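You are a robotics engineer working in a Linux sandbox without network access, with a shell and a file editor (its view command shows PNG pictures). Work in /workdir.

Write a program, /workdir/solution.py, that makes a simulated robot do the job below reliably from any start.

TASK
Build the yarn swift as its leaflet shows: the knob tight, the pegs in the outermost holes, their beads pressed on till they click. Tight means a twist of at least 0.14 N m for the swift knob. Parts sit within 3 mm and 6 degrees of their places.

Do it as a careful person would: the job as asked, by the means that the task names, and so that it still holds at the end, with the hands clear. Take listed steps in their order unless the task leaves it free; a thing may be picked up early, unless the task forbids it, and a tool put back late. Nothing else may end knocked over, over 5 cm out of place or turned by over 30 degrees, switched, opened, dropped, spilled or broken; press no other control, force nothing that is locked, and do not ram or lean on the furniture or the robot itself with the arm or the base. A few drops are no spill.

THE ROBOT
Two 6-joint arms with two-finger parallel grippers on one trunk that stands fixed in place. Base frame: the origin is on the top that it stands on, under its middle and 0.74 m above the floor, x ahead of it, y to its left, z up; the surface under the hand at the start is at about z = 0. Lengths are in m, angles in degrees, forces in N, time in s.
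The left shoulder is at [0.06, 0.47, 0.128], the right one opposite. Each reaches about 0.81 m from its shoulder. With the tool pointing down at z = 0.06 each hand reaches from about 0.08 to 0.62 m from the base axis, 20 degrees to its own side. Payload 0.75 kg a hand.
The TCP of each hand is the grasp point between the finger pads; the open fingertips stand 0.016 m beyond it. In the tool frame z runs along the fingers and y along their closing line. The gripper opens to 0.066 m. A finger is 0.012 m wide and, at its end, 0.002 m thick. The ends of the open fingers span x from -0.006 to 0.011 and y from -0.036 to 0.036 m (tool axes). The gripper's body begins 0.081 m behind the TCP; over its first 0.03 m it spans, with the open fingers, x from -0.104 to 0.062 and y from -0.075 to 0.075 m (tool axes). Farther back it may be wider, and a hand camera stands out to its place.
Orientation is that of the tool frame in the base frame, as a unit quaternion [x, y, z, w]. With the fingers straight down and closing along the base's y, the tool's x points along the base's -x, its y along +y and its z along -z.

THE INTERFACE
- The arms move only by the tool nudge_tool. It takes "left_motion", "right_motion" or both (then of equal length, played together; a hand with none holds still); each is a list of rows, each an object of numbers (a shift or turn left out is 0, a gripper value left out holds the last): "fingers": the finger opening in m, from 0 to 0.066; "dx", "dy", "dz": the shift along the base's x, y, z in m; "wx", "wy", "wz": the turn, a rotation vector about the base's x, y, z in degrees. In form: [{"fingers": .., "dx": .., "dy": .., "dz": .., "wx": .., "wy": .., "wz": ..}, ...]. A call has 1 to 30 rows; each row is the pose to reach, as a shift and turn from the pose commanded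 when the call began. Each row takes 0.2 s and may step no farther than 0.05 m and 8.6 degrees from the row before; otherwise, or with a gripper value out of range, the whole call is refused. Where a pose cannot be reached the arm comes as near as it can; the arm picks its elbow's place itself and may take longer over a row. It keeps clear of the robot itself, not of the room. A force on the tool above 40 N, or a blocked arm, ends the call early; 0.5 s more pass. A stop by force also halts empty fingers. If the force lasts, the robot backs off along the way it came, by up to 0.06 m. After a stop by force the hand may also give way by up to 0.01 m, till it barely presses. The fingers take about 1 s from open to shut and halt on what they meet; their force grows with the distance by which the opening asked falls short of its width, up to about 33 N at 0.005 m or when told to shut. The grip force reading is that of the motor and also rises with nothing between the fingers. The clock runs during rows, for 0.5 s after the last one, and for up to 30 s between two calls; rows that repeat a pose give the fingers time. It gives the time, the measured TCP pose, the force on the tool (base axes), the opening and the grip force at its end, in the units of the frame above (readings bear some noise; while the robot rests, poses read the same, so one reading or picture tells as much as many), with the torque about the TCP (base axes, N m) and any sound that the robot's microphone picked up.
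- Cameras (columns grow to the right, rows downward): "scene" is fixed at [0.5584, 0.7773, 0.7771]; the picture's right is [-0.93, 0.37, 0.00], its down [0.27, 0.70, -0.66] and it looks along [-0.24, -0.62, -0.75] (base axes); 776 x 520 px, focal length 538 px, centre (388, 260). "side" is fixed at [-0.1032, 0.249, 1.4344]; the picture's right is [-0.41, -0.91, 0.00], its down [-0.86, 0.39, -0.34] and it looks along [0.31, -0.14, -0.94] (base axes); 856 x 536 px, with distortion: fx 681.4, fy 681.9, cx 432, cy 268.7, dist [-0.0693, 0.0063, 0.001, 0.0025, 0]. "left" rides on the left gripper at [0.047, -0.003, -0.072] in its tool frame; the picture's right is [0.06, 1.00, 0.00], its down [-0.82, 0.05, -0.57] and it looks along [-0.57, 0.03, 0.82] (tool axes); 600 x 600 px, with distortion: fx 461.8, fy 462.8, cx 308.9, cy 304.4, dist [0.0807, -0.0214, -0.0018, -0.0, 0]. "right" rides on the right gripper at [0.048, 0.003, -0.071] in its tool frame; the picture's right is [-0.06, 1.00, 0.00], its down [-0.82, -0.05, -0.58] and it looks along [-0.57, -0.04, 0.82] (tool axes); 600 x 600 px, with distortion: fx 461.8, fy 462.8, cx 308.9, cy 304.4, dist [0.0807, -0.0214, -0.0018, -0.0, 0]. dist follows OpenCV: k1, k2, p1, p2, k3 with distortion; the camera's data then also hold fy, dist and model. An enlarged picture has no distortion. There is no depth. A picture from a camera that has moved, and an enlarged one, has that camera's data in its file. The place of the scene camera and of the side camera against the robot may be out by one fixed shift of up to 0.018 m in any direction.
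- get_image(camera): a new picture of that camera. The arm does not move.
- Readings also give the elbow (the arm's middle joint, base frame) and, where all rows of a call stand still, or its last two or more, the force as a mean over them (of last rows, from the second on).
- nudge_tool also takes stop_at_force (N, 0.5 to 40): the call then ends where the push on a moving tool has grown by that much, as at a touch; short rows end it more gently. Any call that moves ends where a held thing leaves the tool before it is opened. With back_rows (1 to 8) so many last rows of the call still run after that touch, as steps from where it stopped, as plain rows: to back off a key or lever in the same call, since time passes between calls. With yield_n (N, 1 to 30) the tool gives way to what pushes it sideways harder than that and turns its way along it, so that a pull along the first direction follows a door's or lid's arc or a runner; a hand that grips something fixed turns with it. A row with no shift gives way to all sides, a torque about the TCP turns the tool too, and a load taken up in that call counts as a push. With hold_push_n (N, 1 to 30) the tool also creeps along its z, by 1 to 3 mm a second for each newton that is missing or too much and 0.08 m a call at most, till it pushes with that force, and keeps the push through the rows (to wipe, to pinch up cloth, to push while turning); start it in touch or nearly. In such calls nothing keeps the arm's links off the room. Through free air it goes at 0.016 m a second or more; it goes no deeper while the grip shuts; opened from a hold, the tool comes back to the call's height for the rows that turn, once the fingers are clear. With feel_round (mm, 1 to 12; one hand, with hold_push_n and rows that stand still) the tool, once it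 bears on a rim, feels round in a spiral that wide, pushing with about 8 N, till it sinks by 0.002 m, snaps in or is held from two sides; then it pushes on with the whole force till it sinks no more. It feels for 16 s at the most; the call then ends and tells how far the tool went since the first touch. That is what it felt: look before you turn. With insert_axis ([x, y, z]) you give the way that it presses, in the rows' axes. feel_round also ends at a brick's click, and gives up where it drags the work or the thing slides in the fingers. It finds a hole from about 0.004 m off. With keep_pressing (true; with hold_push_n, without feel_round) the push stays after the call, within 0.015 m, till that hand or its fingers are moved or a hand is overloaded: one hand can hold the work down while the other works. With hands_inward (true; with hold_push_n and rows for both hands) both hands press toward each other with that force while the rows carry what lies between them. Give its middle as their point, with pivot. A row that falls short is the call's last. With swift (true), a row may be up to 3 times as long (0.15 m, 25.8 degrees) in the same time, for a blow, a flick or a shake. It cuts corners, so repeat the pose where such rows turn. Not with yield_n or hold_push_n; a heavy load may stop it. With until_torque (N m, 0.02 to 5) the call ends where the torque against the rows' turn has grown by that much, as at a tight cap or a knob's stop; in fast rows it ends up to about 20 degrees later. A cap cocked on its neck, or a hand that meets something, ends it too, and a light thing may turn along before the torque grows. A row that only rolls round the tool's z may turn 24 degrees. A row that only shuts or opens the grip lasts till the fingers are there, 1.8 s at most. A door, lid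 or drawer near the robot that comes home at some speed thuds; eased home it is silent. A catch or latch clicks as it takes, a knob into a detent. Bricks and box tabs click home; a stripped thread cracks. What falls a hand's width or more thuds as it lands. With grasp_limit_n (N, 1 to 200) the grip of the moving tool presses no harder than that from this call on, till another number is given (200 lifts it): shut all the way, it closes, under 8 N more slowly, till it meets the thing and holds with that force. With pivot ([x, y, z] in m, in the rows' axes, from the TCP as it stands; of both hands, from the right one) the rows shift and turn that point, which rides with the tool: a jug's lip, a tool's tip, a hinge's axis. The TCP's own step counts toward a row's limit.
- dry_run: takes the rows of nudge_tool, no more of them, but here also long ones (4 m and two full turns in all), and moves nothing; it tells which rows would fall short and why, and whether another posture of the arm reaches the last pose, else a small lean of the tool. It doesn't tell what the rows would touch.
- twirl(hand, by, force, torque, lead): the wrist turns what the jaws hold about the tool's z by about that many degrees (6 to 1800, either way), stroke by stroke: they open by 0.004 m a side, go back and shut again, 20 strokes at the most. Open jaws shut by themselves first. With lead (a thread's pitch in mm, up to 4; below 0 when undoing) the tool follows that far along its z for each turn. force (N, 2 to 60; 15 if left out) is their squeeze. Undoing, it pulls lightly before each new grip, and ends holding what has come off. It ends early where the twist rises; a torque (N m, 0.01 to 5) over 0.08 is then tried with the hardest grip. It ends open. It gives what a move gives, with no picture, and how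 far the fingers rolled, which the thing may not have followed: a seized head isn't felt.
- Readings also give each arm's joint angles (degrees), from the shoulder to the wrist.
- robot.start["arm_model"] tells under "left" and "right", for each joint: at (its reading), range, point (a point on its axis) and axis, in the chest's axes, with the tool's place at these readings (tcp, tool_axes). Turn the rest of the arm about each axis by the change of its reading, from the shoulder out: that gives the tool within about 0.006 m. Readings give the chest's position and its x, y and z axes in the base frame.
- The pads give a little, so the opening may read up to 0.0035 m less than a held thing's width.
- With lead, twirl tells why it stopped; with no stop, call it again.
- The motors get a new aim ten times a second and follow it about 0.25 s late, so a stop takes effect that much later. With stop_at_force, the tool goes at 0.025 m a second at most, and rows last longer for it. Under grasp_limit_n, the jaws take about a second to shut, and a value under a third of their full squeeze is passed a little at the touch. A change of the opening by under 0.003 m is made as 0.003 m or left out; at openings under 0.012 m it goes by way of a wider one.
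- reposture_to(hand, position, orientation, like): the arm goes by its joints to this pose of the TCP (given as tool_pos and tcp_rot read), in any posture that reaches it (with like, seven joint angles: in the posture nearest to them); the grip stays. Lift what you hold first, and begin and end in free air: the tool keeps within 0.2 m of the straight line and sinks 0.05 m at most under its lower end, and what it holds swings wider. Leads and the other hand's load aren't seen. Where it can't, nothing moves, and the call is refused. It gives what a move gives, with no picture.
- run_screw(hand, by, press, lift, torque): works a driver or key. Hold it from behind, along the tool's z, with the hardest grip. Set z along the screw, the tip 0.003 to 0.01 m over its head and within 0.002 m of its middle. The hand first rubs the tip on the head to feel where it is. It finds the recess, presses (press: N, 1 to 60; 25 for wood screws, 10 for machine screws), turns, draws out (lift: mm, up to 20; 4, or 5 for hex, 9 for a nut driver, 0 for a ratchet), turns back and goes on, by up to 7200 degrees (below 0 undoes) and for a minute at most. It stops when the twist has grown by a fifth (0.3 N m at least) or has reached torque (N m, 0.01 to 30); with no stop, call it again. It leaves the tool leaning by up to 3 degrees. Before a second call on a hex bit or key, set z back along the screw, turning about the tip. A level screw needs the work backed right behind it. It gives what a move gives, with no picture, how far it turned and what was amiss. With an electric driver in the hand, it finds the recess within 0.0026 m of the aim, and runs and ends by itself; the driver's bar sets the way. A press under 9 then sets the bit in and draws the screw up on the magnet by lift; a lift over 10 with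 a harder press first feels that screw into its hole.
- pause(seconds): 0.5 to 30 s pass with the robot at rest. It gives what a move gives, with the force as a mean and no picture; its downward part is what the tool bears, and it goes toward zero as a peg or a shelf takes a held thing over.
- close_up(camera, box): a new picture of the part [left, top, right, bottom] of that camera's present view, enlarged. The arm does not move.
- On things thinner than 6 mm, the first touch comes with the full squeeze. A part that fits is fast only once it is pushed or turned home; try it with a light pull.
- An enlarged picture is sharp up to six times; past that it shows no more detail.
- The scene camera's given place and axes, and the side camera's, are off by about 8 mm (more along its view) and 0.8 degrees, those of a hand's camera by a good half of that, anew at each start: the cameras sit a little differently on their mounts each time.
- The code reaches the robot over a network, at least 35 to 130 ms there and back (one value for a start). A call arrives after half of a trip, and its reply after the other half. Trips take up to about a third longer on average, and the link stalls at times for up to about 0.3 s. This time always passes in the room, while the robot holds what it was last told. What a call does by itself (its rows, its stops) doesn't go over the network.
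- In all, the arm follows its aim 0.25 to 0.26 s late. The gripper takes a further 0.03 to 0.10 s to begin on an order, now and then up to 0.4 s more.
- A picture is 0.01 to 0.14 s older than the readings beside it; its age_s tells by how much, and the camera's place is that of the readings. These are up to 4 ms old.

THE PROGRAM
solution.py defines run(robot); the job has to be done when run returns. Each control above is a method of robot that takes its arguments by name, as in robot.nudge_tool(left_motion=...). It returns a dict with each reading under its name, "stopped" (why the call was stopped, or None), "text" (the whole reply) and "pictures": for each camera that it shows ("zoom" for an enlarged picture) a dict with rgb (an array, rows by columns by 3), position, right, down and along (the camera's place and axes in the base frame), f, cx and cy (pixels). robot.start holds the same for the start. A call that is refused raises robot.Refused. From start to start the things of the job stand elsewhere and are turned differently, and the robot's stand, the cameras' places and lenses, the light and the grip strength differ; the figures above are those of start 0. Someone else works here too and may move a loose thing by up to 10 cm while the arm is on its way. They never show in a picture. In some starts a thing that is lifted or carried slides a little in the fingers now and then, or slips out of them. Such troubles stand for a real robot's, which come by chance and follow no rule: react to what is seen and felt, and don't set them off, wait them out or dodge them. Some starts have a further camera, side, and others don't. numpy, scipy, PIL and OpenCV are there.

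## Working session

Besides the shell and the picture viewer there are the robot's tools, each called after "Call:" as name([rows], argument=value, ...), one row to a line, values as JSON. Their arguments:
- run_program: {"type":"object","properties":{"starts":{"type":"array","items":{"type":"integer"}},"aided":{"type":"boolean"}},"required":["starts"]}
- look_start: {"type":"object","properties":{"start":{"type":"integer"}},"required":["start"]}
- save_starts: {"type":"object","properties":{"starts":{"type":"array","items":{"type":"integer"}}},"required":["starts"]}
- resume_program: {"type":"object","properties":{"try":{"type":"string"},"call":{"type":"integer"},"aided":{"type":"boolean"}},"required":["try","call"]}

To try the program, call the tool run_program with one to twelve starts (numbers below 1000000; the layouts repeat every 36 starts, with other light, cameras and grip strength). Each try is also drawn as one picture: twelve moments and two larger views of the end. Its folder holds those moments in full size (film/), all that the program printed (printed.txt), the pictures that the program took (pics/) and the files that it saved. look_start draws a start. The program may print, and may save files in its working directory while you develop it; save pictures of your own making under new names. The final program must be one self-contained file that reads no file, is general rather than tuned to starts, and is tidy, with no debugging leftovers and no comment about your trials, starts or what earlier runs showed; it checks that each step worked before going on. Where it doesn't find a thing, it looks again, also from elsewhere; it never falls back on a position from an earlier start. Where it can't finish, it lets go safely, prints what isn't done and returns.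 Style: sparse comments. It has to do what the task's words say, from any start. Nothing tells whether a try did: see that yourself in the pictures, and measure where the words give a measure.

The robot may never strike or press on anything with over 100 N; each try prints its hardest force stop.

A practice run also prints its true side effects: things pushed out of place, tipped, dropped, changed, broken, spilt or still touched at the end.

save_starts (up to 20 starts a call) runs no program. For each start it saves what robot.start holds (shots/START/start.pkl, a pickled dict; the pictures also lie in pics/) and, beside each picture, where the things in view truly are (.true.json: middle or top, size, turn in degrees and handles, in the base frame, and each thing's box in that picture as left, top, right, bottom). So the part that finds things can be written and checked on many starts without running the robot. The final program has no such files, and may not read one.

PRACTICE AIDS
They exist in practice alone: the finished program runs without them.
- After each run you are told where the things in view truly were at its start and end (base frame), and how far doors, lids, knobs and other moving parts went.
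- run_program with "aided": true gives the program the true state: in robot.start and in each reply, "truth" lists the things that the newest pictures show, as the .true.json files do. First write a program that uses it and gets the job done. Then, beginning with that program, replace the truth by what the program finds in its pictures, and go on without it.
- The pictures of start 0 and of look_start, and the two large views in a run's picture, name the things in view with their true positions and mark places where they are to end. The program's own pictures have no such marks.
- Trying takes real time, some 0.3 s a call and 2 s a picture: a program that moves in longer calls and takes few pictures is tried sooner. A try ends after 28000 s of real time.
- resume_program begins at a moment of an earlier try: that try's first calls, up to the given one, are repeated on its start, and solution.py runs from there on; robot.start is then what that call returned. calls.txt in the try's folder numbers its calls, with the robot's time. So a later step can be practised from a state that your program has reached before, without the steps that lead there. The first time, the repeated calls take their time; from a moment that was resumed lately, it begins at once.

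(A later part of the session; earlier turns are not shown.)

```bash
cd /workdir && ls && ls dev src && cat src/a_arm.py
```

```text
dev
pics
runs
shots
solution.py
src
start0
view
dev:
a1.py
a2.py
a3.py
base0.py
build.py
c1.py
c2.py
c3.py
c4.py
colours.pkl
core0.py
dbg.py
e1.py
e10.py
e11.py
e12.py
e13.py
e14.py
e15.py
e2.py
e3.py
e4.py
e5.py
e6.py
e6lib.py
e7.py
e8.py
e9.py
g1.py
g2.py
kin.py
layouts.py
lg.py
lg2.py
lg3.py
mk.py
mos.py
off.py
p1.py
plotlay.py
rs.py
s1.py
t1.py
tags.py
v1.py
v2.py
v3.py
v4.py
v5.py
v6.py
v7.py
vis0.py

src:
a_arm.py
b_shapes.py
c_view.py
d_find.py
e_plan.py
f_job.py
"""Builds the yarn swift with two soft arms, guided by their hand cameras. Metres and degrees."""
from collections import namedtuple
from functools import lru_cache

import cv2
import numpy as np
from scipy.optimize import least_squares
from scipy.spatial.distance import cdist
from scipy.spatial.transform import Rotation

UP = np.array([0., 0., 1.])
FLAT = np.array([1., 1., 0.])
OPEN = .066


class Failed(Exception):
    """A step did not work."""


def norm(v):
    return np.linalg.norm(v, axis=-1)


def unit(v):
    return v / np.maximum(norm(v), 1e-12)[..., None]


def wrap(angle, period=360):
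    return (angle + period / 2) % period - period / 2


def heading(angle):
    return np.array([np.cos(np.radians(angle)), np.sin(np.radians(angle)), 0.])


def bearing(v):
    return np.degrees(np.arctan2(v[1], v[0]))


def rot_z(angle):
    c, s, _ = heading(angle)
    return np.array([[c, -s, 0], [s, c, 0], [0, 0, 1]])


def rot_y(angle):
    c, s, _ = heading(angle)
    return np.array([[c, 0, s], [0, 1, 0], [-s, 0, c]])


def turn(vector):
    return cv2.Rodrigues(np.radians(np.asarray(vector, float)))[0]


def turn_of(R):
    return Rotation.from_matrix(R).as_rotvec(degrees=True)


def tilt_of(R):
    return np.degrees(np.arccos(np.clip(R[2, 2], -1, 1)))


def tilt_between(A, B):
    return np.degrees(np.arccos(np.clip((np.sum(A * B) - 1) / 2, -1, 1)))


def align(a, b):
    """The smallest rotation that takes the direction a to b."""
    return turn(unit(np.cross(a, b)) * np.degrees(np.arccos(np.clip(a @ b, -1, 1))))


def segment_distance(X, a, b):
    t = np.clip(((X - a) * (b - a)).sum(-1) / np.maximum(norm(b - a) ** 2, 1e-12), 0, 1)
    return norm(X - a - t[..., None] * (b - a))


def ball_line(a, b, radius, count):
    return np.c_[np.linspace(a, b, count), np.full(count, radius)]


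def ball_ring(middle, reach, radius):
    around = np.linspace(0, 360, int(5 * reach / radius), endpoint=False)
    return np.array([[*(middle + reach * heading(a)), radius] for a in around])


def tool_axes(azimuth, pitch=0.):
    """Fingers down, closing across the azimuth; a negative pitch points them along it."""
    return rot_z(azimuth) @ rot_y(pitch) @ np.diag([-1., 1., -1.])


def camera_axes(picture):
    u, _, v = np.linalg.svd(np.array([picture['right'], picture['down'], picture['along']], float).T)
    return u @ v


@lru_cache
def hand_boxes(gap):
    """Lowest and highest corners of boxes around the hand, in tool axes."""
    z = np.array([16, 9, 1, -10, -26, -46, -70])
    grown, y = np.minimum((16 - z[1:]) / 58, 1), gap * 500
    boxes = [((-4 - 24 * g, side * y, low), (8 + 20 * g, side * (y + 2 + 25 * g), high))
             for g, low, high in zip(grown, z[1:], z) for side in (1, -1)]
    boxes += [((-25, -75, -98), (25, 75, -70)), ((25, -14, -95), (63, 14, -72)),
              ((-120, -25, -140), (0, 25, -90)), ((-42, -42, -230), (42, 42, -98))]
    return np.min(boxes, 1) / 1000, np.max(boxes, 1) / 1000


class Link:
    """The robot, with its newest readings and what it has heard."""

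    def __init__(self, robot):
        self.robot, self.readings, self.sounds, self.adrift = robot, robot.start, '', {'left', 'right'}

    def call(self, name, **arguments):
        try:
            reply = getattr(self.robot, name)(**arguments)
        except self.robot.Refused as refusal:
            raise Failed(f'{name} was refused: {refusal}')
        if reply.get('stopped'):
            self.adrift = {'left', 'right'}
        if 'left_tool_pos' in reply:
            self.readings = reply
        self.sounds += ' ' + str(reply.get('heard') or '')
        return reply


class Arm:
    UPPER, FORE, HAND = np.array([.0596, 0, .3]), .3, .1998
    LOW = np.array([-170, -90, 20, -165, 8, -170])
    HIGH = np.array([170, 68, 168, 165, 123, 170])
    FRICTION = np.array([.3, .55, .45, .2, .15, .33])
    # Spread of the errors: joint zeros, camera turn and shift, base shift and turn.
    ERRORS = np.r_[1.5, 1, 1, 4, 3, 4, [.4] * 3, [.004] * 3, [.006] * 3, [.5] * 3]

    def __init__(self, link, name):
        self.link, self.name = link, name
        start = link.readings
        model, picture = start['arm_model'][name], start['pictures'][name]
        self.shoulder = np.add(start['chest position'], model['point'][1])
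        self.side = 1 if name == 'right' else -1
        p, R = self.read_pose()
        self.mount = R.T @ (picture['position'] - p), R.T @ camera_axes(picture)
        self.errors = np.zeros(18)
        self.command = self.joints()
        self.load = self.offset = self.load_axes = self.table_colour = None

    def read(self, key):
        return self.link.readings[f'{self.name}_{key}']

    def read_pose(self):
        return np.array(self.read('tool_pos')), Rotation.from_quat(self.read('tcp_rot')).as_matrix()

    def chain(self, q):
        """Nominal elbow, wrist, TCP and tool axes."""
        R = rot_z(q[0]) @ rot_y(q[1])
        elbow = self.shoulder + R @ self.UPPER
        R = R @ rot_y(q[2])
        wrist = elbow + R[:, 2] * self.FORE
        R = R @ rot_z(q[3]) @ rot_y(q[4]) @ rot_z(q[5])
        return elbow, wrist, wrist + R[:, 2] * self.HAND, R

    def unchain(self, p, R):
        w = p - R[:, 2] * self.HAND - self.shoulder
        upper, bend = norm(self.UPPER), np.arctan2(self.UPPER[0], self.UPPER[2])
        e = np.arccos(np.clip((w @ w - upper ** 2 - self.FORE ** 2) / (2 * upper * self.FORE), -1, 1))
        lift = np.arctan2(norm(w[:2]), w[2]) - np.arctan2(self.FORE * np.sin(e), upper + self.FORE * np.cos(e))
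        q = np.degrees([np.arctan2(w[1], w[0]), lift - bend, e + bend])
        M = (rot_z(q[0]) @ rot_y(q[1] + q[2])).T @ R
        return np.r_[q, bearing(M[:, 2]), tilt_of(M), bearing(M[2] * [-1, 1, 1])]

    def joints(self):
        return self.unchain(*self.read_pose())

    def pose(self, q=None, errors=None):
        """The true TCP and tool axes at these joint readings."""
        e = self.errors if errors is None else errors
        p, R = self.chain((self.joints() if q is None else q) + e[:6])[2:]
        B = turn(e[15:])
        return B @ (p - self.shoulder) + self.shoulder + e[12:15], B @ R

    def camera(self, q, errors=None):
        e = self.errors if errors is None else errors
        p, R = self.pose(q, e)
        return p + R @ (self.mount[0] + e[9:12]), R @ turn(e[6:9]) @ self.mount[1]

    def solve(self, p, R):
        e = self.errors
        B = turn(e[15:])
        return self.unchain(B.T @ (p - self.shoulder - e[12:15]) + self.shoulder, B.T @ R) - e[:6]

    def slack(self, q):
        return min((q - self.LOW).min(), (self.HIGH - q).min())

    def point(self, offset, q=None):
        p, R = self.pose(q)
        return p + R @ offset

    def rates(self, offset):
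        """How a point of the hand moves per degree of each joint."""
        q = self.joints()
        return np.array([self.point(offset, q + d) - self.point(offset, q - d) for d in np.eye(6) / 2]).T

    def sag(self, q):
        return np.array([0, 2 * norm((self.chain(q)[1] - self.shoulder)[:2]), .5, 0, 0, 0])

    def play(self, commands, fingers=None, **options):
        """Sends joint commands as rows; returns why the motion was stopped, if it was."""
        for first in range(0, len(commands), 30):
            p0, R0 = self.chain(self.command)[2:]
            rows = []
            for q in commands[first:first + 30]:
                p, R = self.chain(q)[2:]
                rows.append(dict(zip(('dx', 'dy', 'dz', 'wx', 'wy', 'wz'), np.r_[p - p0, turn_of(R @ R0.T)].tolist())))
                if fingers is not None:
                    rows[-1]['fingers'] = float(np.clip(fingers, 0, OPEN))
            stopped = self.link.call('nudge_tool', **{self.name + '_motion': rows}, **options)['stopped']
            self.command = self.joints() if stopped else q.copy()
            if stopped:
                return stopped
        return None

    def run(self, commands, fingers=None):
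        stopped = self.play(commands, fingers)
        if stopped:
            raise Failed(f'the {self.name} arm was stopped: {stopped}')

    def push(self, goal, rows):
        self.run(np.linspace(self.command, goal, max(rows, len(self.bridge(self.command, goal))) + 1)[1:])

    def grip(self, opening):
        self.play([self.command], opening)
        return self.gap()

    def sync(self):
        """Ties the commanded pose to the measured one; only in free air."""
        q = self.joints()
        q = q - self.sag(q)
        p, R = self.chain(q)[2:]
        try:
            self.link.call('reposture_to', hand=self.name, position=p.tolist(),
                           orientation=Rotation.from_matrix(R).as_quat().tolist())
        except Failed:
            return
        self.command = q
        self.link.adrift.discard(self.name)

    def line(self, q, p, R=None):
        """Joints along the straight way from the joints q to a pose."""
        p0, R0 = self.pose(q)
        w = turn_of(R @ R0.T) if R is not None else np.zeros(3)
        n = int(max(norm(p - p0) / .012, norm(w) / 4)) + 1
        way = [self.solve(p0 + (p - p0) * t, turn(w * t) @ R0) for t in np.arange(1, n + 1) / n]
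        return [q] + [np.clip(s, self.LOW - 2, self.HIGH + 2) for s in way]

    def follow(self, legs, speed=.035, fingers=None):
        """Runs through legs of joint waypoints, leading each joint by its friction and sag."""
        rows = [legs[0][0]]
        for leg in legs:
            leg = np.array(leg)
            poses = [self.chain(q)[2:] for q in leg]
            steps = [max(norm(b[0] - a[0]) / speed, tilt_between(a[1], b[1]) / 7, abs(d).max() / 7, 1e-6)
                     for a, b, d in zip(poses, poses[1:], np.diff(leg, axis=0))]
            gone = np.r_[0, np.cumsum(steps)]
            n = int(gone[-1] + 1.7)
            marks = np.minimum(np.arange(1, n + 1) / (n - .7), 1) * gone[-1]
            rows += list(np.array([np.interp(marks, gone, joint) for joint in leg.T]).T)
        lead = self.command + self.sag(rows[0]) - rows[0]
        commands = [self.command]
        for a, b in zip(rows, rows[1:]):
            lead = np.clip(lead + 4 * (b - a), -self.FRICTION, self.FRICTION)
            commands += self.bridge(commands[-1], b + lead - self.sag(b))
        self.run(commands[1:], fingers)

    def bridge(self, a, b):
        """Rows from one command to the next within the limits of a step."""
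        (p0, R0), (p1, R1) = self.chain(a)[2:], self.chain(b)[2:]
        n = int(max(norm(p1 - p0) / .046, tilt_between(R0, R1) / 8.2)) + 1
        return list(np.linspace(a, b, n + 1)[1:])

    def move(self, p, R=None, speed=.012, fingers=None):
        self.follow([self.line(self.joints(), np.asarray(p, float), R)], speed, fingers)

    def rise(self, height, speed=.02):
        self.move(self.pose()[0] + height * UP, speed=speed)


    def nudge(self, offset, shift, rows=2):
        """Shifts a point of the hand a little, by the three joints that do so most finely."""
        q, step = self.joints(), np.zeros(6)
        step[[1, 3, 4]] = np.linalg.solve(self.rates(offset)[:, [1, 3, 4]], shift)
        self.push(q - self.sag(q) + (abs(step) > .08) * (.9 * step + self.FRICTION * np.sign(step)), rows)

    def settle(self, offset, X, tolerance=.0005, tries=5):
        for _ in range(tries):
            miss = X - self.point(offset)
            miss[2] *= abs(miss[2]) > 2 * tolerance
            if norm(miss) < tolerance:
                return
            self.nudge(offset, miss)

    def press(self, depth, rows=3):
        """Leans on what lies below, as hard as if to sink by that depth."""
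        q, goal = self.joints(), self.command.copy()
        step = depth / -self.rates(np.zeros(3))[2, 1]
        goal[1] = q[1] + step + self.FRICTION[1] * np.sign(step) - self.sag(q)[1]
        self.push(goal, rows)

    def relax(self):
        self.push(self.joints() - self.sag(self.joints()), 2)

    def rub(self, offset, X, tries):
        """Slides a point of the load over a rim towards X, pressing lightly; tells whether it dropped in."""
        drag, last = .0015, None
        for k in range(tries):
            q, P, rates = self.joints(), self.point(offset), self.rates(offset)
            if P[2] < X[2] - .002:
                break
            miss, touching = (X - P)[:2], P[2] < X[2] + .002
            if last is not None:
                went = (P - last[0])[:2] @ last[1] / (last[1] @ last[1])
                drag = np.clip(drag + .001 * (went < .4) - .0007 * (went > 1.6), .0005, .005)
            if touching and norm(miss) < .0007:
                miss = .001 * heading(137 * k)[:2]
            last = (P, miss) if touching else None
            lean = np.linalg.solve(rates[:2, 3:5], miss * (1 + drag / norm(miss) if touching else .5))
            goal = self.command.copy()
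            goal[3:5] = lean + (q[3:5] + self.FRICTION[3:5] * np.clip(lean / .15, -1, 1) if touching else goal[3:5])
            goal[1] = q[1] + (X[2] - P[2] - .0035) / rates[2, 1] + self.FRICTION[1] - self.sag(q)[1]
            self.push(goal, 5)
        return self.point(offset)[2] < X[2] - .002

    def roll(self, angle, step=22, **options):
        """Turns about the tool's z, clockwise from above; returns why it was stopped, if it was."""
        return self.play(np.linspace(self.command, self.command + np.eye(6)[5] * angle, int(abs(angle) / step) + 2)[1:], **options)

    def take(self, part):
        p, R = self.pose()
        self.load, self.offset, self.load_axes = part, (part.p - p) @ R, R.T @ part.R

    def carry(self):
        if self.load:
            p, R = self.pose()
            self.load.p, self.load.R = p + R @ self.offset, R @ self.load_axes

    def gap(self):
        return round(self.read('finger_gap'), 3)

    def balls(self):
        """The arm with its load, as an obstacle."""
        q = self.joints()
        (p, R), (elbow, wrist) = self.pose(), self.chain(q + self.errors[:6])[:2]
        P = np.vstack([np.stack(np.meshgrid(*[np.linspace(a, b, int((b - a) / .025) + 2) for a, b in zip(*box)]), -1).reshape(-1, 3)
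                       for box in zip(*hand_boxes(self.gap()))])
        self.carry()
        return np.vstack([np.c_[P @ R.T + p, np.full(len(P), .005)], ball_line(elbow, wrist, .04, 8),
                          ball_line(self.shoulder, elbow, .045, 8), self.load.balls() if self.load else np.zeros((0, 4))])

    def clearance(self, q, gap, balls, loaded=False):
        """How near the arm would come to the balls or to itself."""
        (p, R), (elbow, wrist) = self.pose(q), self.chain(q + self.errors[:6])[:2]
        room = (segment_distance(balls[:, :3], elbow, wrist) - balls[:, 3]).min() - .04
        own = [ball_line(self.shoulder * FLAT + .04 * UP, self.shoulder, .055, 3), ball_line(self.shoulder, elbow, .04, 8),
               ball_line(elbow, .7 * wrist + .3 * elbow, .015, 8)]
        balls = np.vstack([balls[norm(balls[:, :3] - p + .06 * R[:, 2]) < .25], *own])
        P, (low, high) = (balls[:, :3] - p) @ R, hand_boxes(gap)
        distance = norm(np.maximum(np.maximum(low - P[:, None], P[:, None] - high), 0)).min(1)
        if loaded:
            held = self.load.shape.balls()
            distance = np.minimum(distance, (cdist(P, held[:, :3] @ self.load_axes.T + self.offset) - held[:, 3]).min(1))
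        return min(room, (distance - balls[:, 3]).min())
```

```bash
cd /workdir && cat src/b_shapes.py src/c_view.py
```

```text
class Shape:
    """A solid with its origin in the middle of its underside."""
    colour, height, radius = '', 0, 0

    def paint(self, P):
        return np.full(len(P), list(COLOURS).index(self.colour))

    def entry(self, origin, directions):
        """How far along each ray the solid is first met; infinite for a miss."""
        middle, reach = UP * self.height / 2, np.hypot(self.radius, self.height / 2)
        nearest = directions @ (middle - origin)
        t = nearest[:, None] + np.linspace(-reach, reach, int(np.clip(reach / .0008, 30, 130)))
        hit = self.inside(origin + directions[:, None] * t[..., None]) & (t > 0)
        return np.where(hit, t, np.inf).min(1)


class Turned(Shape):
    def __init__(self, colour, millimetres):
        self.colour, self.profile = colour, np.array(millimetres) / 1000
        self.radius, self.height = self.profile.max(0)
        self.outer = self.profile[:self.profile[:, 1].argmax() + 1]

    def inside(self, P, skin=.0004):
        z = P[..., 2]
        r = np.interp(z, self.outer[:, 1] + np.arange(len(self.outer)) * 1e-9, self.outer[:, 0])
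        return (z > self.outer[0, 1] + skin) & (z < self.height - skin) & (np.hypot(P[..., 0], P[..., 1]) < r - skin)

    def edges(self, eye, step):
        """Points and tangents of the outline and the sharp edges that face the eye."""
        profile, runs = self.profile, np.diff(self.profile, axis=0)
        normals = unit(runs[:, ::-1] * [1, -1])
        away, toward = norm(eye[:2]), np.arctan2(eye[1], eye[0])
        points, tangents = [], []
        for i, (r, z) in enumerate(profile[1:-1], 1):
            a = np.linspace(0, 2 * np.pi, int(np.clip(2 * np.pi * r / step, 14, 200)), endpoint=False)
            below, above = (normals[j, 0] * (away * np.cos(a) - r) + normals[j, 1] * (eye[2] - z) > 0 for j in (i - 1, i))
            convex, sharp = normals[i - 1] @ runs[i] < 0, normals[i - 1] @ normals[i] < .8
            a = a[(below != above) & convex | below & above & sharp] + toward
            points.append(np.c_[r * np.cos(a), r * np.sin(a), np.full(len(a), z)])
            tangents.append(np.c_[-np.sin(a), np.cos(a), 0 * a])
        for (r, z), run, normal in zip(profile, runs, normals):
            k = (normal[0] * r - normal[1] * (eye[2] - z)) / (normal[0] * away + 1e-12)
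            n = int(norm(run) / step + .5)
            if run[1] > 0 and abs(k) < 1 and n:
                for a in toward + np.arccos(k), toward - np.arccos(k):
                    lift = np.array([[np.cos(a), np.sin(a), 0], UP])
                    points.append(([r, z] + run * (np.arange(n)[:, None] + .5) / n) @ lift)
                    tangents.append(np.tile(unit(run @ lift), (n, 1)))
        return np.vstack(points), np.vstack(tangents)

    @lru_cache
    def balls(self):
        z = np.linspace(self.outer[0, 1] + .004, self.height - .004, int(self.height / .009) + 1)
        r = np.interp(z, self.outer[:, 1], self.outer[:, 0])
        return np.array([[*(max(b - .006, 0) * heading(a)[:2]), h, min(b, .006)] for h, b in zip(z, r)
                         for a in np.linspace(0, 360, int(b / .0025) if b > .008 else 1, endpoint=False)])


class Bead(Shape):
    colour, height, radius = 'yellow', .024, .0131
    middle = UP * .011

    def inside(self, P, skin=.0004):
        return (norm(P - self.middle) < self.radius - skin) & (P[..., 2] > skin)

    def edges(self, eye, step):
        sight, k = unit(eye - self.middle), self.radius / norm(eye - self.middle)
        u = unit(np.cross(sight, [.3, .9, .1]))
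        v = np.cross(sight, u)
        a = np.linspace(0, 2 * np.pi, int(np.clip(2 * np.pi * self.radius / step, 14, 200)), endpoint=False)[:, None]
        P = self.middle + self.radius * (k * sight + np.sqrt(1 - k * k) * (np.cos(a) * u + np.sin(a) * v))
        return P[P[:, 2] > 0], (np.cos(a) * v - np.sin(a) * u)[P[:, 2] > 0]

    def balls(self):
        return np.array([[*self.middle, self.radius]])


class Bar(Shape):
    """An arm of the cross, along its x axis."""
    colour, height, radius, width = 'wood', .016, .165, .028
    NOTCH, BAND, HOLES = .0142, (.0404, .0745), (.09, .12, .15)

    def __init__(self, band, notch_up):
        self.band, self.notch_up = band, notch_up
        L, W, H, N = self.radius, self.width / 2, self.height, self.NOTCH
        floor, roof = (0, H / 2) if notch_up else (H / 2, H)
        lines = []
        for x in 1, -1:
            for y in 1, -1:
                side = (0, y, 0)
                lines += [((x * N, y * W, H), (x * L, y * W, H), UP, side), ((x * N, y * W, 0), (x * L, y * W, 0), -UP, side),
                          ((0, y * W, roof), (x * N, y * W, roof), UP, side), ((0, y * W, floor), (x * N, y * W, floor), -UP, side),
                          ((x * L, y * W, 0), (x * L, y * W, H), (x, 0, 0), side)]
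                lines += [((x * b, y * W, 0), (x * b, y * W, H), side, side) for b in self.BAND]
            lines += [((x * L, -W, H), (x * L, W, H), UP, (x, 0, 0)), ((x * L, -W, 0), (x * L, W, 0), -UP, (x, 0, 0))]
            lines += [((x * b, -W, H), (x * b, W, H), UP, UP) for b in self.BAND]
        self.lines = np.array(lines, float)
        self.holes = [(0, roof, .00415)] + [(x * h, H - .0003, .00505) for x in (1, -1) for h in self.HOLES]

    def paint(self, P):
        banded = (abs(P[:, 0]) > self.BAND[0]) & (abs(P[:, 0]) < self.BAND[1])
        return np.where(banded, list(COLOURS).index(self.band), list(COLOURS).index('wood'))

    def inside(self, P, skin=.0004):
        x, y, z = abs(P[..., 0]), abs(P[..., 1]), P[..., 2] - self.height / 2
        notch = (x < self.NOTCH + skin) & ((z if self.notch_up else -z) > -skin)
        return (x < self.radius - skin) & (y < self.width / 2 - skin) & (abs(z) < self.height / 2 - skin) & ~notch

    def edges(self, eye, step):
        points, tangents = [], []
        for a, b, one, other in self.lines:
            facing = (eye - a) @ one > 0, (eye - a) @ other > 0
            n = int(norm(b - a) / step + .5)
            if n and (facing[0] != facing[1] or facing[0] and one @ other > 0):
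                points.append(a + (b - a) * (np.arange(n)[:, None] + .5) / n)
                tangents.append(np.tile(unit(b - a), (n, 1)))
        a = np.arange(14) * np.pi / 7
        for x, z, r in self.holes:
            points.append(np.c_[x + r * np.cos(a), r * np.sin(a), np.full(14, z)])
            tangents.append(np.c_[-np.sin(a), np.cos(a), 0 * a])
        return np.vstack(points), np.vstack(tangents)

    @lru_cache
    def balls(self):
        return np.array([[x, y, .008, .009] for x in np.linspace(-.157, .157, 27) for y in (-.006, .006)])


# Brightness, red against blue and green against both, as logarithms over the table's colour; then their spreads.
COLOURS = {
    'table': (0, 0, 0, .2, .05, .025),
    'green': (-.5, .14, .15, .22, .06, .035),
    'wood': (-.15, .85, .03, .25, .12, .025),
    'yellow': (-.28, 1.36, .32, .28, .17, .06),
    'purple': (-.5, .3, -.42, .22, .08, .08),
    'white': (.25, .33, 0, .2, .06, .025),
    'teal': (-.37, -.49, .35, .25, .22, .1),
    'orange': (-.2, 1.24, -.08, .25, .14, .03),
    'brown': (-.62, .89, -.01, .16, .07, .02),
    'black': (-1.2, .24, -.01, .35, .08, .03),
}

SHAPES = {
    'foot': Turned('green', [(0, 0), (65, 1.2), (65, 9.2), (62, 11), (26, 17), (22.8, 21.7), (3.9, 22), (3.9, 116.5),
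                             (2.8, 118), (0, 118)]),
    'column': Turned('wood', [(0, 0), (20, 0), (20, 8), (14, 16), (14, 34), (20, 42), (20, 50), (4.15, 50), (4.15, 49)]),
    'ring': Turned('white', [(0, 0), (19.8, .2), (19.9, 8.7), (4.15, 9), (4.15, 8)]),
    'teal arm': Bar('teal', True),
    'orange arm': Bar('orange', False),
    'collar': Turned('yellow', [(0, 0), (11.6, 0), (11.9, 8.4), (4.15, 9), (4.15, 8)]),
    'knob': Turned('purple', [(0, 0), (16.2, 0), (16.8, 3), (16.8, 17), (14.3, 20), (0, 20)]),
    'peg': Turned('wood', [(0, 11), (8, 11), (8, 19), (7, 23), (7, 81), (4, 81), (4, 88), (3.3, 89), (0, 89)]),
    'bead': Bead(),
}

# Where a part is held: its width there, the height on the part and how far beyond the TCP the pads touch.
Hold = namedtuple('Hold', 'width height bite')
HOLDS = {
    'foot': Hold(.008, .056, 0), 'column': Hold(.039, .046, .002), 'ring': Hold(.04, .005, .0125),
    'teal arm': Hold(.028, .005, .0125), 'orange arm': Hold(.028, .012, .01), 'collar': Hold(.024, .005, .0125),
    'knob': Hold(.033, .01, .009), 'peg': Hold(.014, .045, 0), 'bead': Hold(.026, .011, .007),
}
# The parts on the spindle in their order, and the heights of their undersides.
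SEATS = {'column': .022, 'ring': .072, 'teal arm': .081, 'orange arm': .081, 'collar': .097, 'knob': .107}
KIT = {**dict.fromkeys(SEATS, 1), 'peg': 4, 'bead': 4}


class Part:
    def __init__(self, kind, p, R=None):
        self.kind, self.shape, self.hold = kind, SHAPES[kind], HOLDS[kind]
        self.is_bar = isinstance(self.shape, Bar)
        self.p, self.R = np.array(p, float), np.eye(3) if R is None else R

    def world(self, P):
        return P @ self.R.T + self.p

    def local(self, X):
        return (X - self.p) @ self.R

    def shift(self, pivot, motion):
        R = turn(motion[3:])
        self.p, self.R = pivot + R @ (self.p - pivot) + motion[:3], R @ self.R

    def balls(self):
        balls = self.shape.balls()
        return np.c_[self.world(balls[:, :3]), balls[:, 3]]


def finger_corners(gap, side):
    """Corners of a hull around one finger, in tool axes."""
    rings = ((.0165, -.0035, .008, 0, .002), (-.035, -.024, .025, .004, .026), (-.05, -.028, .028, .005, .027))
    rings = [*np.linspace(*rings[:2], 5), rings[2]]
    return np.array([(x, side * (gap / 2 + y), z) for z, x0, x1, y0, y1 in rings for x in (x0, x1) for y in (y0, y1)])


class View:
    """A hand camera's picture, placed by the arm's present calibration."""

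    def __init__(self, arm, picture, screens=()):
        self.arm, self.gap, self.screens = arm, arm.read('finger_gap'), screens
        R = camera_axes(picture) @ arm.mount[1].T
        self.q = arm.unchain(picture['position'] - R @ arm.mount[0], R)
        self.f = np.array([picture['f'], picture.get('fy', picture['f'])], float)
        self.centre = np.array([picture['cx'], picture['cy']]) - .5
        self.distortion = np.array(picture.get('dist', np.zeros(5)), float)
        self.rgb = np.asarray(picture['rgb'])[..., :3]
        self.size = np.array(self.rgb.shape[1::-1])
        self.place()
        self.table = self.table_colour() if arm.table_colour is None else arm.table_colour
        self.cache = {}

    def place(self):
        self.p, self.R = self.arm.camera(self.q)
        p, R = self.arm.pose(self.q)
        mask = np.zeros(self.rgb.shape[:2], np.uint8)
        for corners in [finger_corners(self.gap, side) @ R.T + p for side in (1, -1)] + [
                box for box in self.screens if ((box - self.p) @ self.R[:, 2]).min() > .02]:
            cv2.fillConvexPoly(mask, cv2.convexHull(np.clip(self.project(corners), -5000, 5000).astype(np.int32)), 1)
        margin = self.f[0] * (.016 if self.arm.errors.any() else .08)
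        self.free = cv2.distanceTransform(1 - mask, cv2.DIST_L2, 3) > margin
        self.free[:3] = self.free[-3:] = self.free[:, :3] = self.free[:, -3:] = False

    def table_colour(self):
        X = np.mgrid[0:.5:.01, -.5:.5:.01, 0:1].reshape(3, -1).T
        u = self.project(X)
        rgb = self.at(self.rgb, u)[self.at(self.free, u)].astype(float) + 1
        if len(rgb) < 20:
            rgb = self.rgb[self.free][::50].astype(float) + 1
        blueness = rgb[:, 2] / rgb[:, 0]
        usual = np.median(blueness[blueness >= np.median(blueness) * .9])
        return np.median(rgb[abs(np.log(blueness / usual)) <= .08], axis=0)

    def project(self, X):
        C = (X - self.p) @ self.R
        depth = np.maximum(C[..., 2], 1e-3)
        x, y = C[..., 0] / depth, C[..., 1] / depth
        k1, k2, p1, p2, k3 = self.distortion
        r = np.minimum(x * x + y * y, 1.2)
        g = 1 + r * (k1 + r * (k2 + r * k3))
        near = r < 1.2
        return np.stack([x * g + near * (2 * p1 * x * y + p2 * (r + 2 * x * x)),
                         y * g + near * (2 * p2 * x * y + p1 * (r + 2 * y * y))], -1) * self.f + self.centre

    def at(self, image, u):
        i = np.clip(np.rint(u), 0, self.size - 1).astype(int)
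        return image[i[..., 1], i[..., 0]]

    def sees(self, X):
        return self.at(self.free, self.project(X))

    def tones(self):
        logs = np.log((cv2.GaussianBlur(self.rgb.astype(np.float32), (0, 0), 1) + 8) / np.float32(self.table + 8))
        return logs @ np.float32([[1 / 3, 1, -.5], [1 / 3, 0, 1], [1 / 3, -1, -.5]])

    @property
    def classes(self):
        """For each pixel, how likely each of COLOURS is, from 0 to 255."""
        if 'classes' not in self.cache:
            tones = self.tones()
            fits = np.dstack([(1 + (((tones - c[:3]) / c[3:]) ** 2).sum(2) / 5) ** -4 / c[3:].prod()
                              for c in np.float32(list(COLOURS.values()))])
            self.cache['classes'] = (255 * fits / (fits.sum(2, keepdims=True) + .3)).astype(np.uint8)
        return self.cache['classes']

    def share(self, colour, u):
        return self.at(self.classes[..., list(COLOURS).index(colour)], u) / 255

    @property
    def contrast(self):
        if 'contrast' not in self.cache:
            rgb = cv2.GaussianBlur(self.rgb.astype(np.float32), (0, 0), .8) / np.float32(self.table)
            self.cache['contrast'] = rgb @ np.float32([[1 / 3, 1.5, -1.5], [1 / 3, 0, 3], [1 / 3, -1.5, -1.5]])
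        return self.cache['contrast']

    def nearest_edges(self, u, normals, reach):
        """Offsets along the normals to the most likely edge, and its strength."""
        t = np.arange(-reach - 1.5, reach + 1.6, .5)
        profile = 0
        for aside in -1.5, 0, 1.5:
            w = np.float32(u[:, None] + t[:, None] * normals[:, None] + aside * normals[:, None, ::-1] * [1, -1])
            profile = profile + cv2.remap(self.contrast, w[..., 0], w[..., 1], cv2.INTER_LINEAR, borderMode=cv2.BORDER_REPLICATE) / 3
        slope = norm(profile[:, 2:] - profile[:, :-2])
        a, b, c, t = slope[:, :-2], slope[:, 1:-1], slope[:, 2:], t[2:-2]
        merit = np.where((b >= a) & (b >= c), np.sqrt(b) * np.exp(-.75 * (t / reach) ** 2), 0)
        best = np.arange(len(u)), merit.argmax(1)
        a, b, c = a[best], b[best], c[best]
        return t[best[1]] + np.clip(.25 * (a - c) / np.minimum(a - 2 * b + c, -1e-6), -.5, .5), b * (merit[best] > 0)

    def hidden(self, X, parts):
        out = np.zeros(len(X), bool)
        rays = unit(X - self.p)
        for part in parts:
            eye, directions = part.local(self.p), rays @ part.R
            middle = UP * part.shape.height / 2 - eye
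            close = ~out & (norm(np.cross(directions, middle)) < np.hypot(part.shape.radius, part.shape.height / 2))
            if close.any():
                out[close] = part.shape.entry(eye, directions[close]) < norm(X - self.p)[close] - .0005
        return out

    def outline(self, part, others=(), pixels=6):
        """World points of the part's visible edges, with their tangents."""
        eye = part.local(self.p)
        P, T = part.shape.edges(eye, norm(eye) / self.f[0] * pixels)
        X, T = part.world(P), T @ part.R.T
        keep = self.sees(X)
        keep[keep] = ~self.hidden(X[keep], {part, *others})
        return X[keep], T[keep]

    def measure(self, part, others, reach):
        """Edge points, how their offsets change as they move, the offsets in pixels and their weights."""
        X, T = self.outline(part, others)
        if not len(X):
            return X, X, np.zeros(0), np.zeros(0)
        u = self.project(X)
        normals = unit(self.project(X + 1e-4 * T) - u)[:, ::-1] * [1, -1]
        offsets, strength = self.nearest_edges(u, normals, reach)
        slopes = np.stack([((self.project(X + d) - u) * normals).sum(1) for d in np.eye(3) * 1e-5], 1) / 1e-5
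        return X, slopes, offsets, np.clip((strength - .008) / .04, 0, 1)

    def match(self, part, shifts, others=()):
        """How well the colours inside and outside the outline agree, for each shift of the part."""
        eye = part.local(self.p)
        P, T = part.shape.edges(eye, max(part.shape.radius / 14, .003))
        aside = unit(np.cross(T, P - eye)) * max(.0022, 2.2 * norm(eye) / self.f[0])
        P = np.vstack([P + aside, P - aside])
        rays = unit(P - eye)
        depth = part.shape.entry(eye, rays)
        on = np.isfinite(depth)
        P[on] = eye + rays[on] * depth[on, None]
        rim = np.tile(on[:len(T)] != on[len(T):], 2)
        rim &= (part.kind != 'foot') | (P[:, 2] < .015)
        P, on = P[rim], on[rim]
        X = part.world(P)
        u = self.project(X + shifts[:, None])
        seen = self.at(self.free, u) & ~self.hidden(X, set(others) - {part})
        i = np.clip(np.rint(u), 0, self.size - 1).astype(int)
        agree = self.classes[i[..., 1], i[..., 0], part.shape.paint(P)] / 255 * seen
        inner, outer = (agree[:, m].sum(1) / np.maximum(seen[:, m].sum(1), .45 * m.sum() + 1) for m in (on, ~on))
        return inner - outer


def robust(offsets, weights, scale):
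    return weights / (1 + (offsets / scale) ** 2) ** 1.5


def fit(views, parts, spread, others=(), pivot=None, axes=np.eye(3), reaches=(7, 4, 2.5, 2)):
    """Moves the parts as one body onto their edges; returns the share of their outline that is met.

    spread is how far they may be from where they are now: shifts, then turns about the pivot, in the given axes.
    """
    pivot = parts[0].p.copy() if pivot is None else pivot
    basis = np.kron(np.eye(2), axes) * spread
    total, met = np.zeros(6), 0
    for reach in reaches:
        X, slopes, offsets, weights = map(np.concatenate, zip(*[
            view.measure(part, [*parts, *others], reach) for view in views for part in parts]))
        if len(X) < 10:
            return 0
        J = np.c_[slopes, np.radians(np.cross(X - pivot, slopes))] @ basis
        step = np.zeros(6)
        for scale in reach, reach / 2, reach / 3, reach / 4, reach / 4:
            w = robust(offsets - J @ step, weights, scale) / max(.8, reach / 3) ** 2
            step = np.linalg.solve(J.T @ (J * w[:, None]) + np.eye(6), J.T @ (w * offsets) - total)
        for part in parts:
            part.shift(pivot, basis @ step)
        pivot, total = pivot + (basis @ step)[:3], total + step
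        met = np.mean((abs(offsets - J @ step) < 1) * (weights > .2))
    return met


def grid(reach, step, axes=np.eye(3)[:2]):
    t = np.arange(-int(reach / step), int(reach / step) + 1) * step
    return np.stack(np.meshgrid(*[t] * len(axes)), -1).reshape(-1, len(axes)) @ axes


def spot_foot(view):
    """The foot as this one view places it, whatever the calibration, or None."""
    green = view.classes[..., list(COLOURS).index('green')] > 100
    green = cv2.morphologyEx(np.uint8(green & view.free), cv2.MORPH_OPEN, np.ones((5, 5)))
    _, _, stats, centres = cv2.connectedComponentsWithStats(green)
    best, best_match = None, .45
    for area, centre in zip(stats[1:, 4], centres[1:]):
        ray = unit(view.R @ np.r_[(centre - view.centre) / view.f, 1])
        distance = (.012 - view.p[2]) / min(ray[2], -.1)
        if distance > .8 or not .3 < area / (np.pi * (.065 * view.f[0] / distance) ** 2 * max(-ray[2], .1)) < 2.5:
            continue
        foot = Part('foot', view.p + ray * distance - .012 * UP)
        shifts = (grid(.04, .004)[:, None] + grid(.16 * distance, .02 * distance, ray[None])).reshape(-1, 3)
        scores = view.match(foot, shifts)
        if scores.max() > best_match:
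            foot.p += shifts[scores.argmax()]
            best, best_match = foot, scores.max()
    if best and fit([view], [best], [.02, .02, .02, 5, 5, 0], reaches=(9, 7, 5, 3, 2)) > .45:
        return best
    return None


def calibrate_roughly(arms, sightings):
    """Finds the arms' errors from views of the foot; returns the foot."""
    middle = np.median([foot.p[:2] for _, foot in sightings], axis=0)
    seen = [(view, (foot.p - view.p) @ view.R, foot.R[:, 2] @ view.R) for view, foot in sightings
            if norm(foot.p[:2] - middle) < .12]

    def misfit(x, scale):
        errors = dict(zip(arms, x[2:].reshape(len(arms), -1) * Arm.ERRORS))
        out = [x[2:]]
        for view, offset, normal in seen:
            p, R = view.arm.camera(view.q, errors[view.arm])
            miss, ray = p + R @ offset - [*x[:2], 0], R @ unit(offset)
            r = np.r_[(miss - .8 * ray * (ray @ miss)) / (.003 * norm(offset)), (R @ normal)[:2] / .015]
            out.append(r * scale / (norm(r) + 1e-9) * np.sqrt(np.log1p(r @ r / scale ** 2)))
        return np.concatenate(out)

    x = np.r_[middle, np.zeros(18 * len(arms))]
    for scale in 20, 4:
        x = least_squares(misfit, x, x_scale='jac', max_nfev=30, args=(scale,)).x
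    for arm, errors in zip(arms, x[2:].reshape(len(arms), -1)):
        arm.errors = errors * Arm.ERRORS
    return Part('foot', [*x[:2], 0])


def calibrate(arms, views, parts, reaches):
    """Adjusts the arms' errors and the parts' places on the table to all edges in all views."""
    first = 18 * len(arms)
    size = first + 3 * len(parts)
    for reach in reaches:
        blocks = []
        for view in views:
            view.place()
            moved = [view.arm.camera(view.q, view.arm.errors + d) for d in np.diag(Arm.ERRORS) / 100]
            twists = 100 * np.array([np.r_[p - view.p, np.radians(turn_of(R @ view.R.T))] for p, R in moved])
            for k, part in enumerate(parts):
                X, slopes, offsets, weights = view.measure(part, parts, reach)
                J = np.zeros((len(X), size))
                a = 18 * arms.index(view.arm)
                J[:, a:a + 18] = -np.c_[slopes, np.cross(X - view.p, slopes)] @ twists.T
                J[:, first + 3 * k:][:, :2] = slopes[:, :2] * .01
                if part.is_bar:
                    J[:, first + 3 * k + 2] = np.radians(np.cross(X - part.p, slopes)[:, 2])
                blocks.append((J, offsets, weights * min(1, (60 / (len(X) + 1)) ** .5)))
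        J, offsets, weights = map(np.concatenate, zip(*blocks))
        total = np.r_[np.concatenate([arm.errors / Arm.ERRORS for arm in arms]), np.zeros(size - first)]
        step = np.zeros(size)
        for scale in reach, reach / 2, reach / 3, reach / 4:
            w = robust(offsets - J @ step, weights, scale)
            step = np.linalg.solve(J.T @ (J * w[:, None]) + np.eye(size), J.T @ (w * offsets) - total)
        for arm, d in zip(arms, step[:first].reshape(-1, 18)):
            arm.errors = arm.errors + d * Arm.ERRORS
        for part, d in zip(parts, step[first:].reshape(-1, 3)):
            part.shift(part.p, np.r_[d[:2] * .01, 0, 0, 0, d[2]])
    for view in views:
        view.place()
    return np.median(abs(offsets - J @ step))
```

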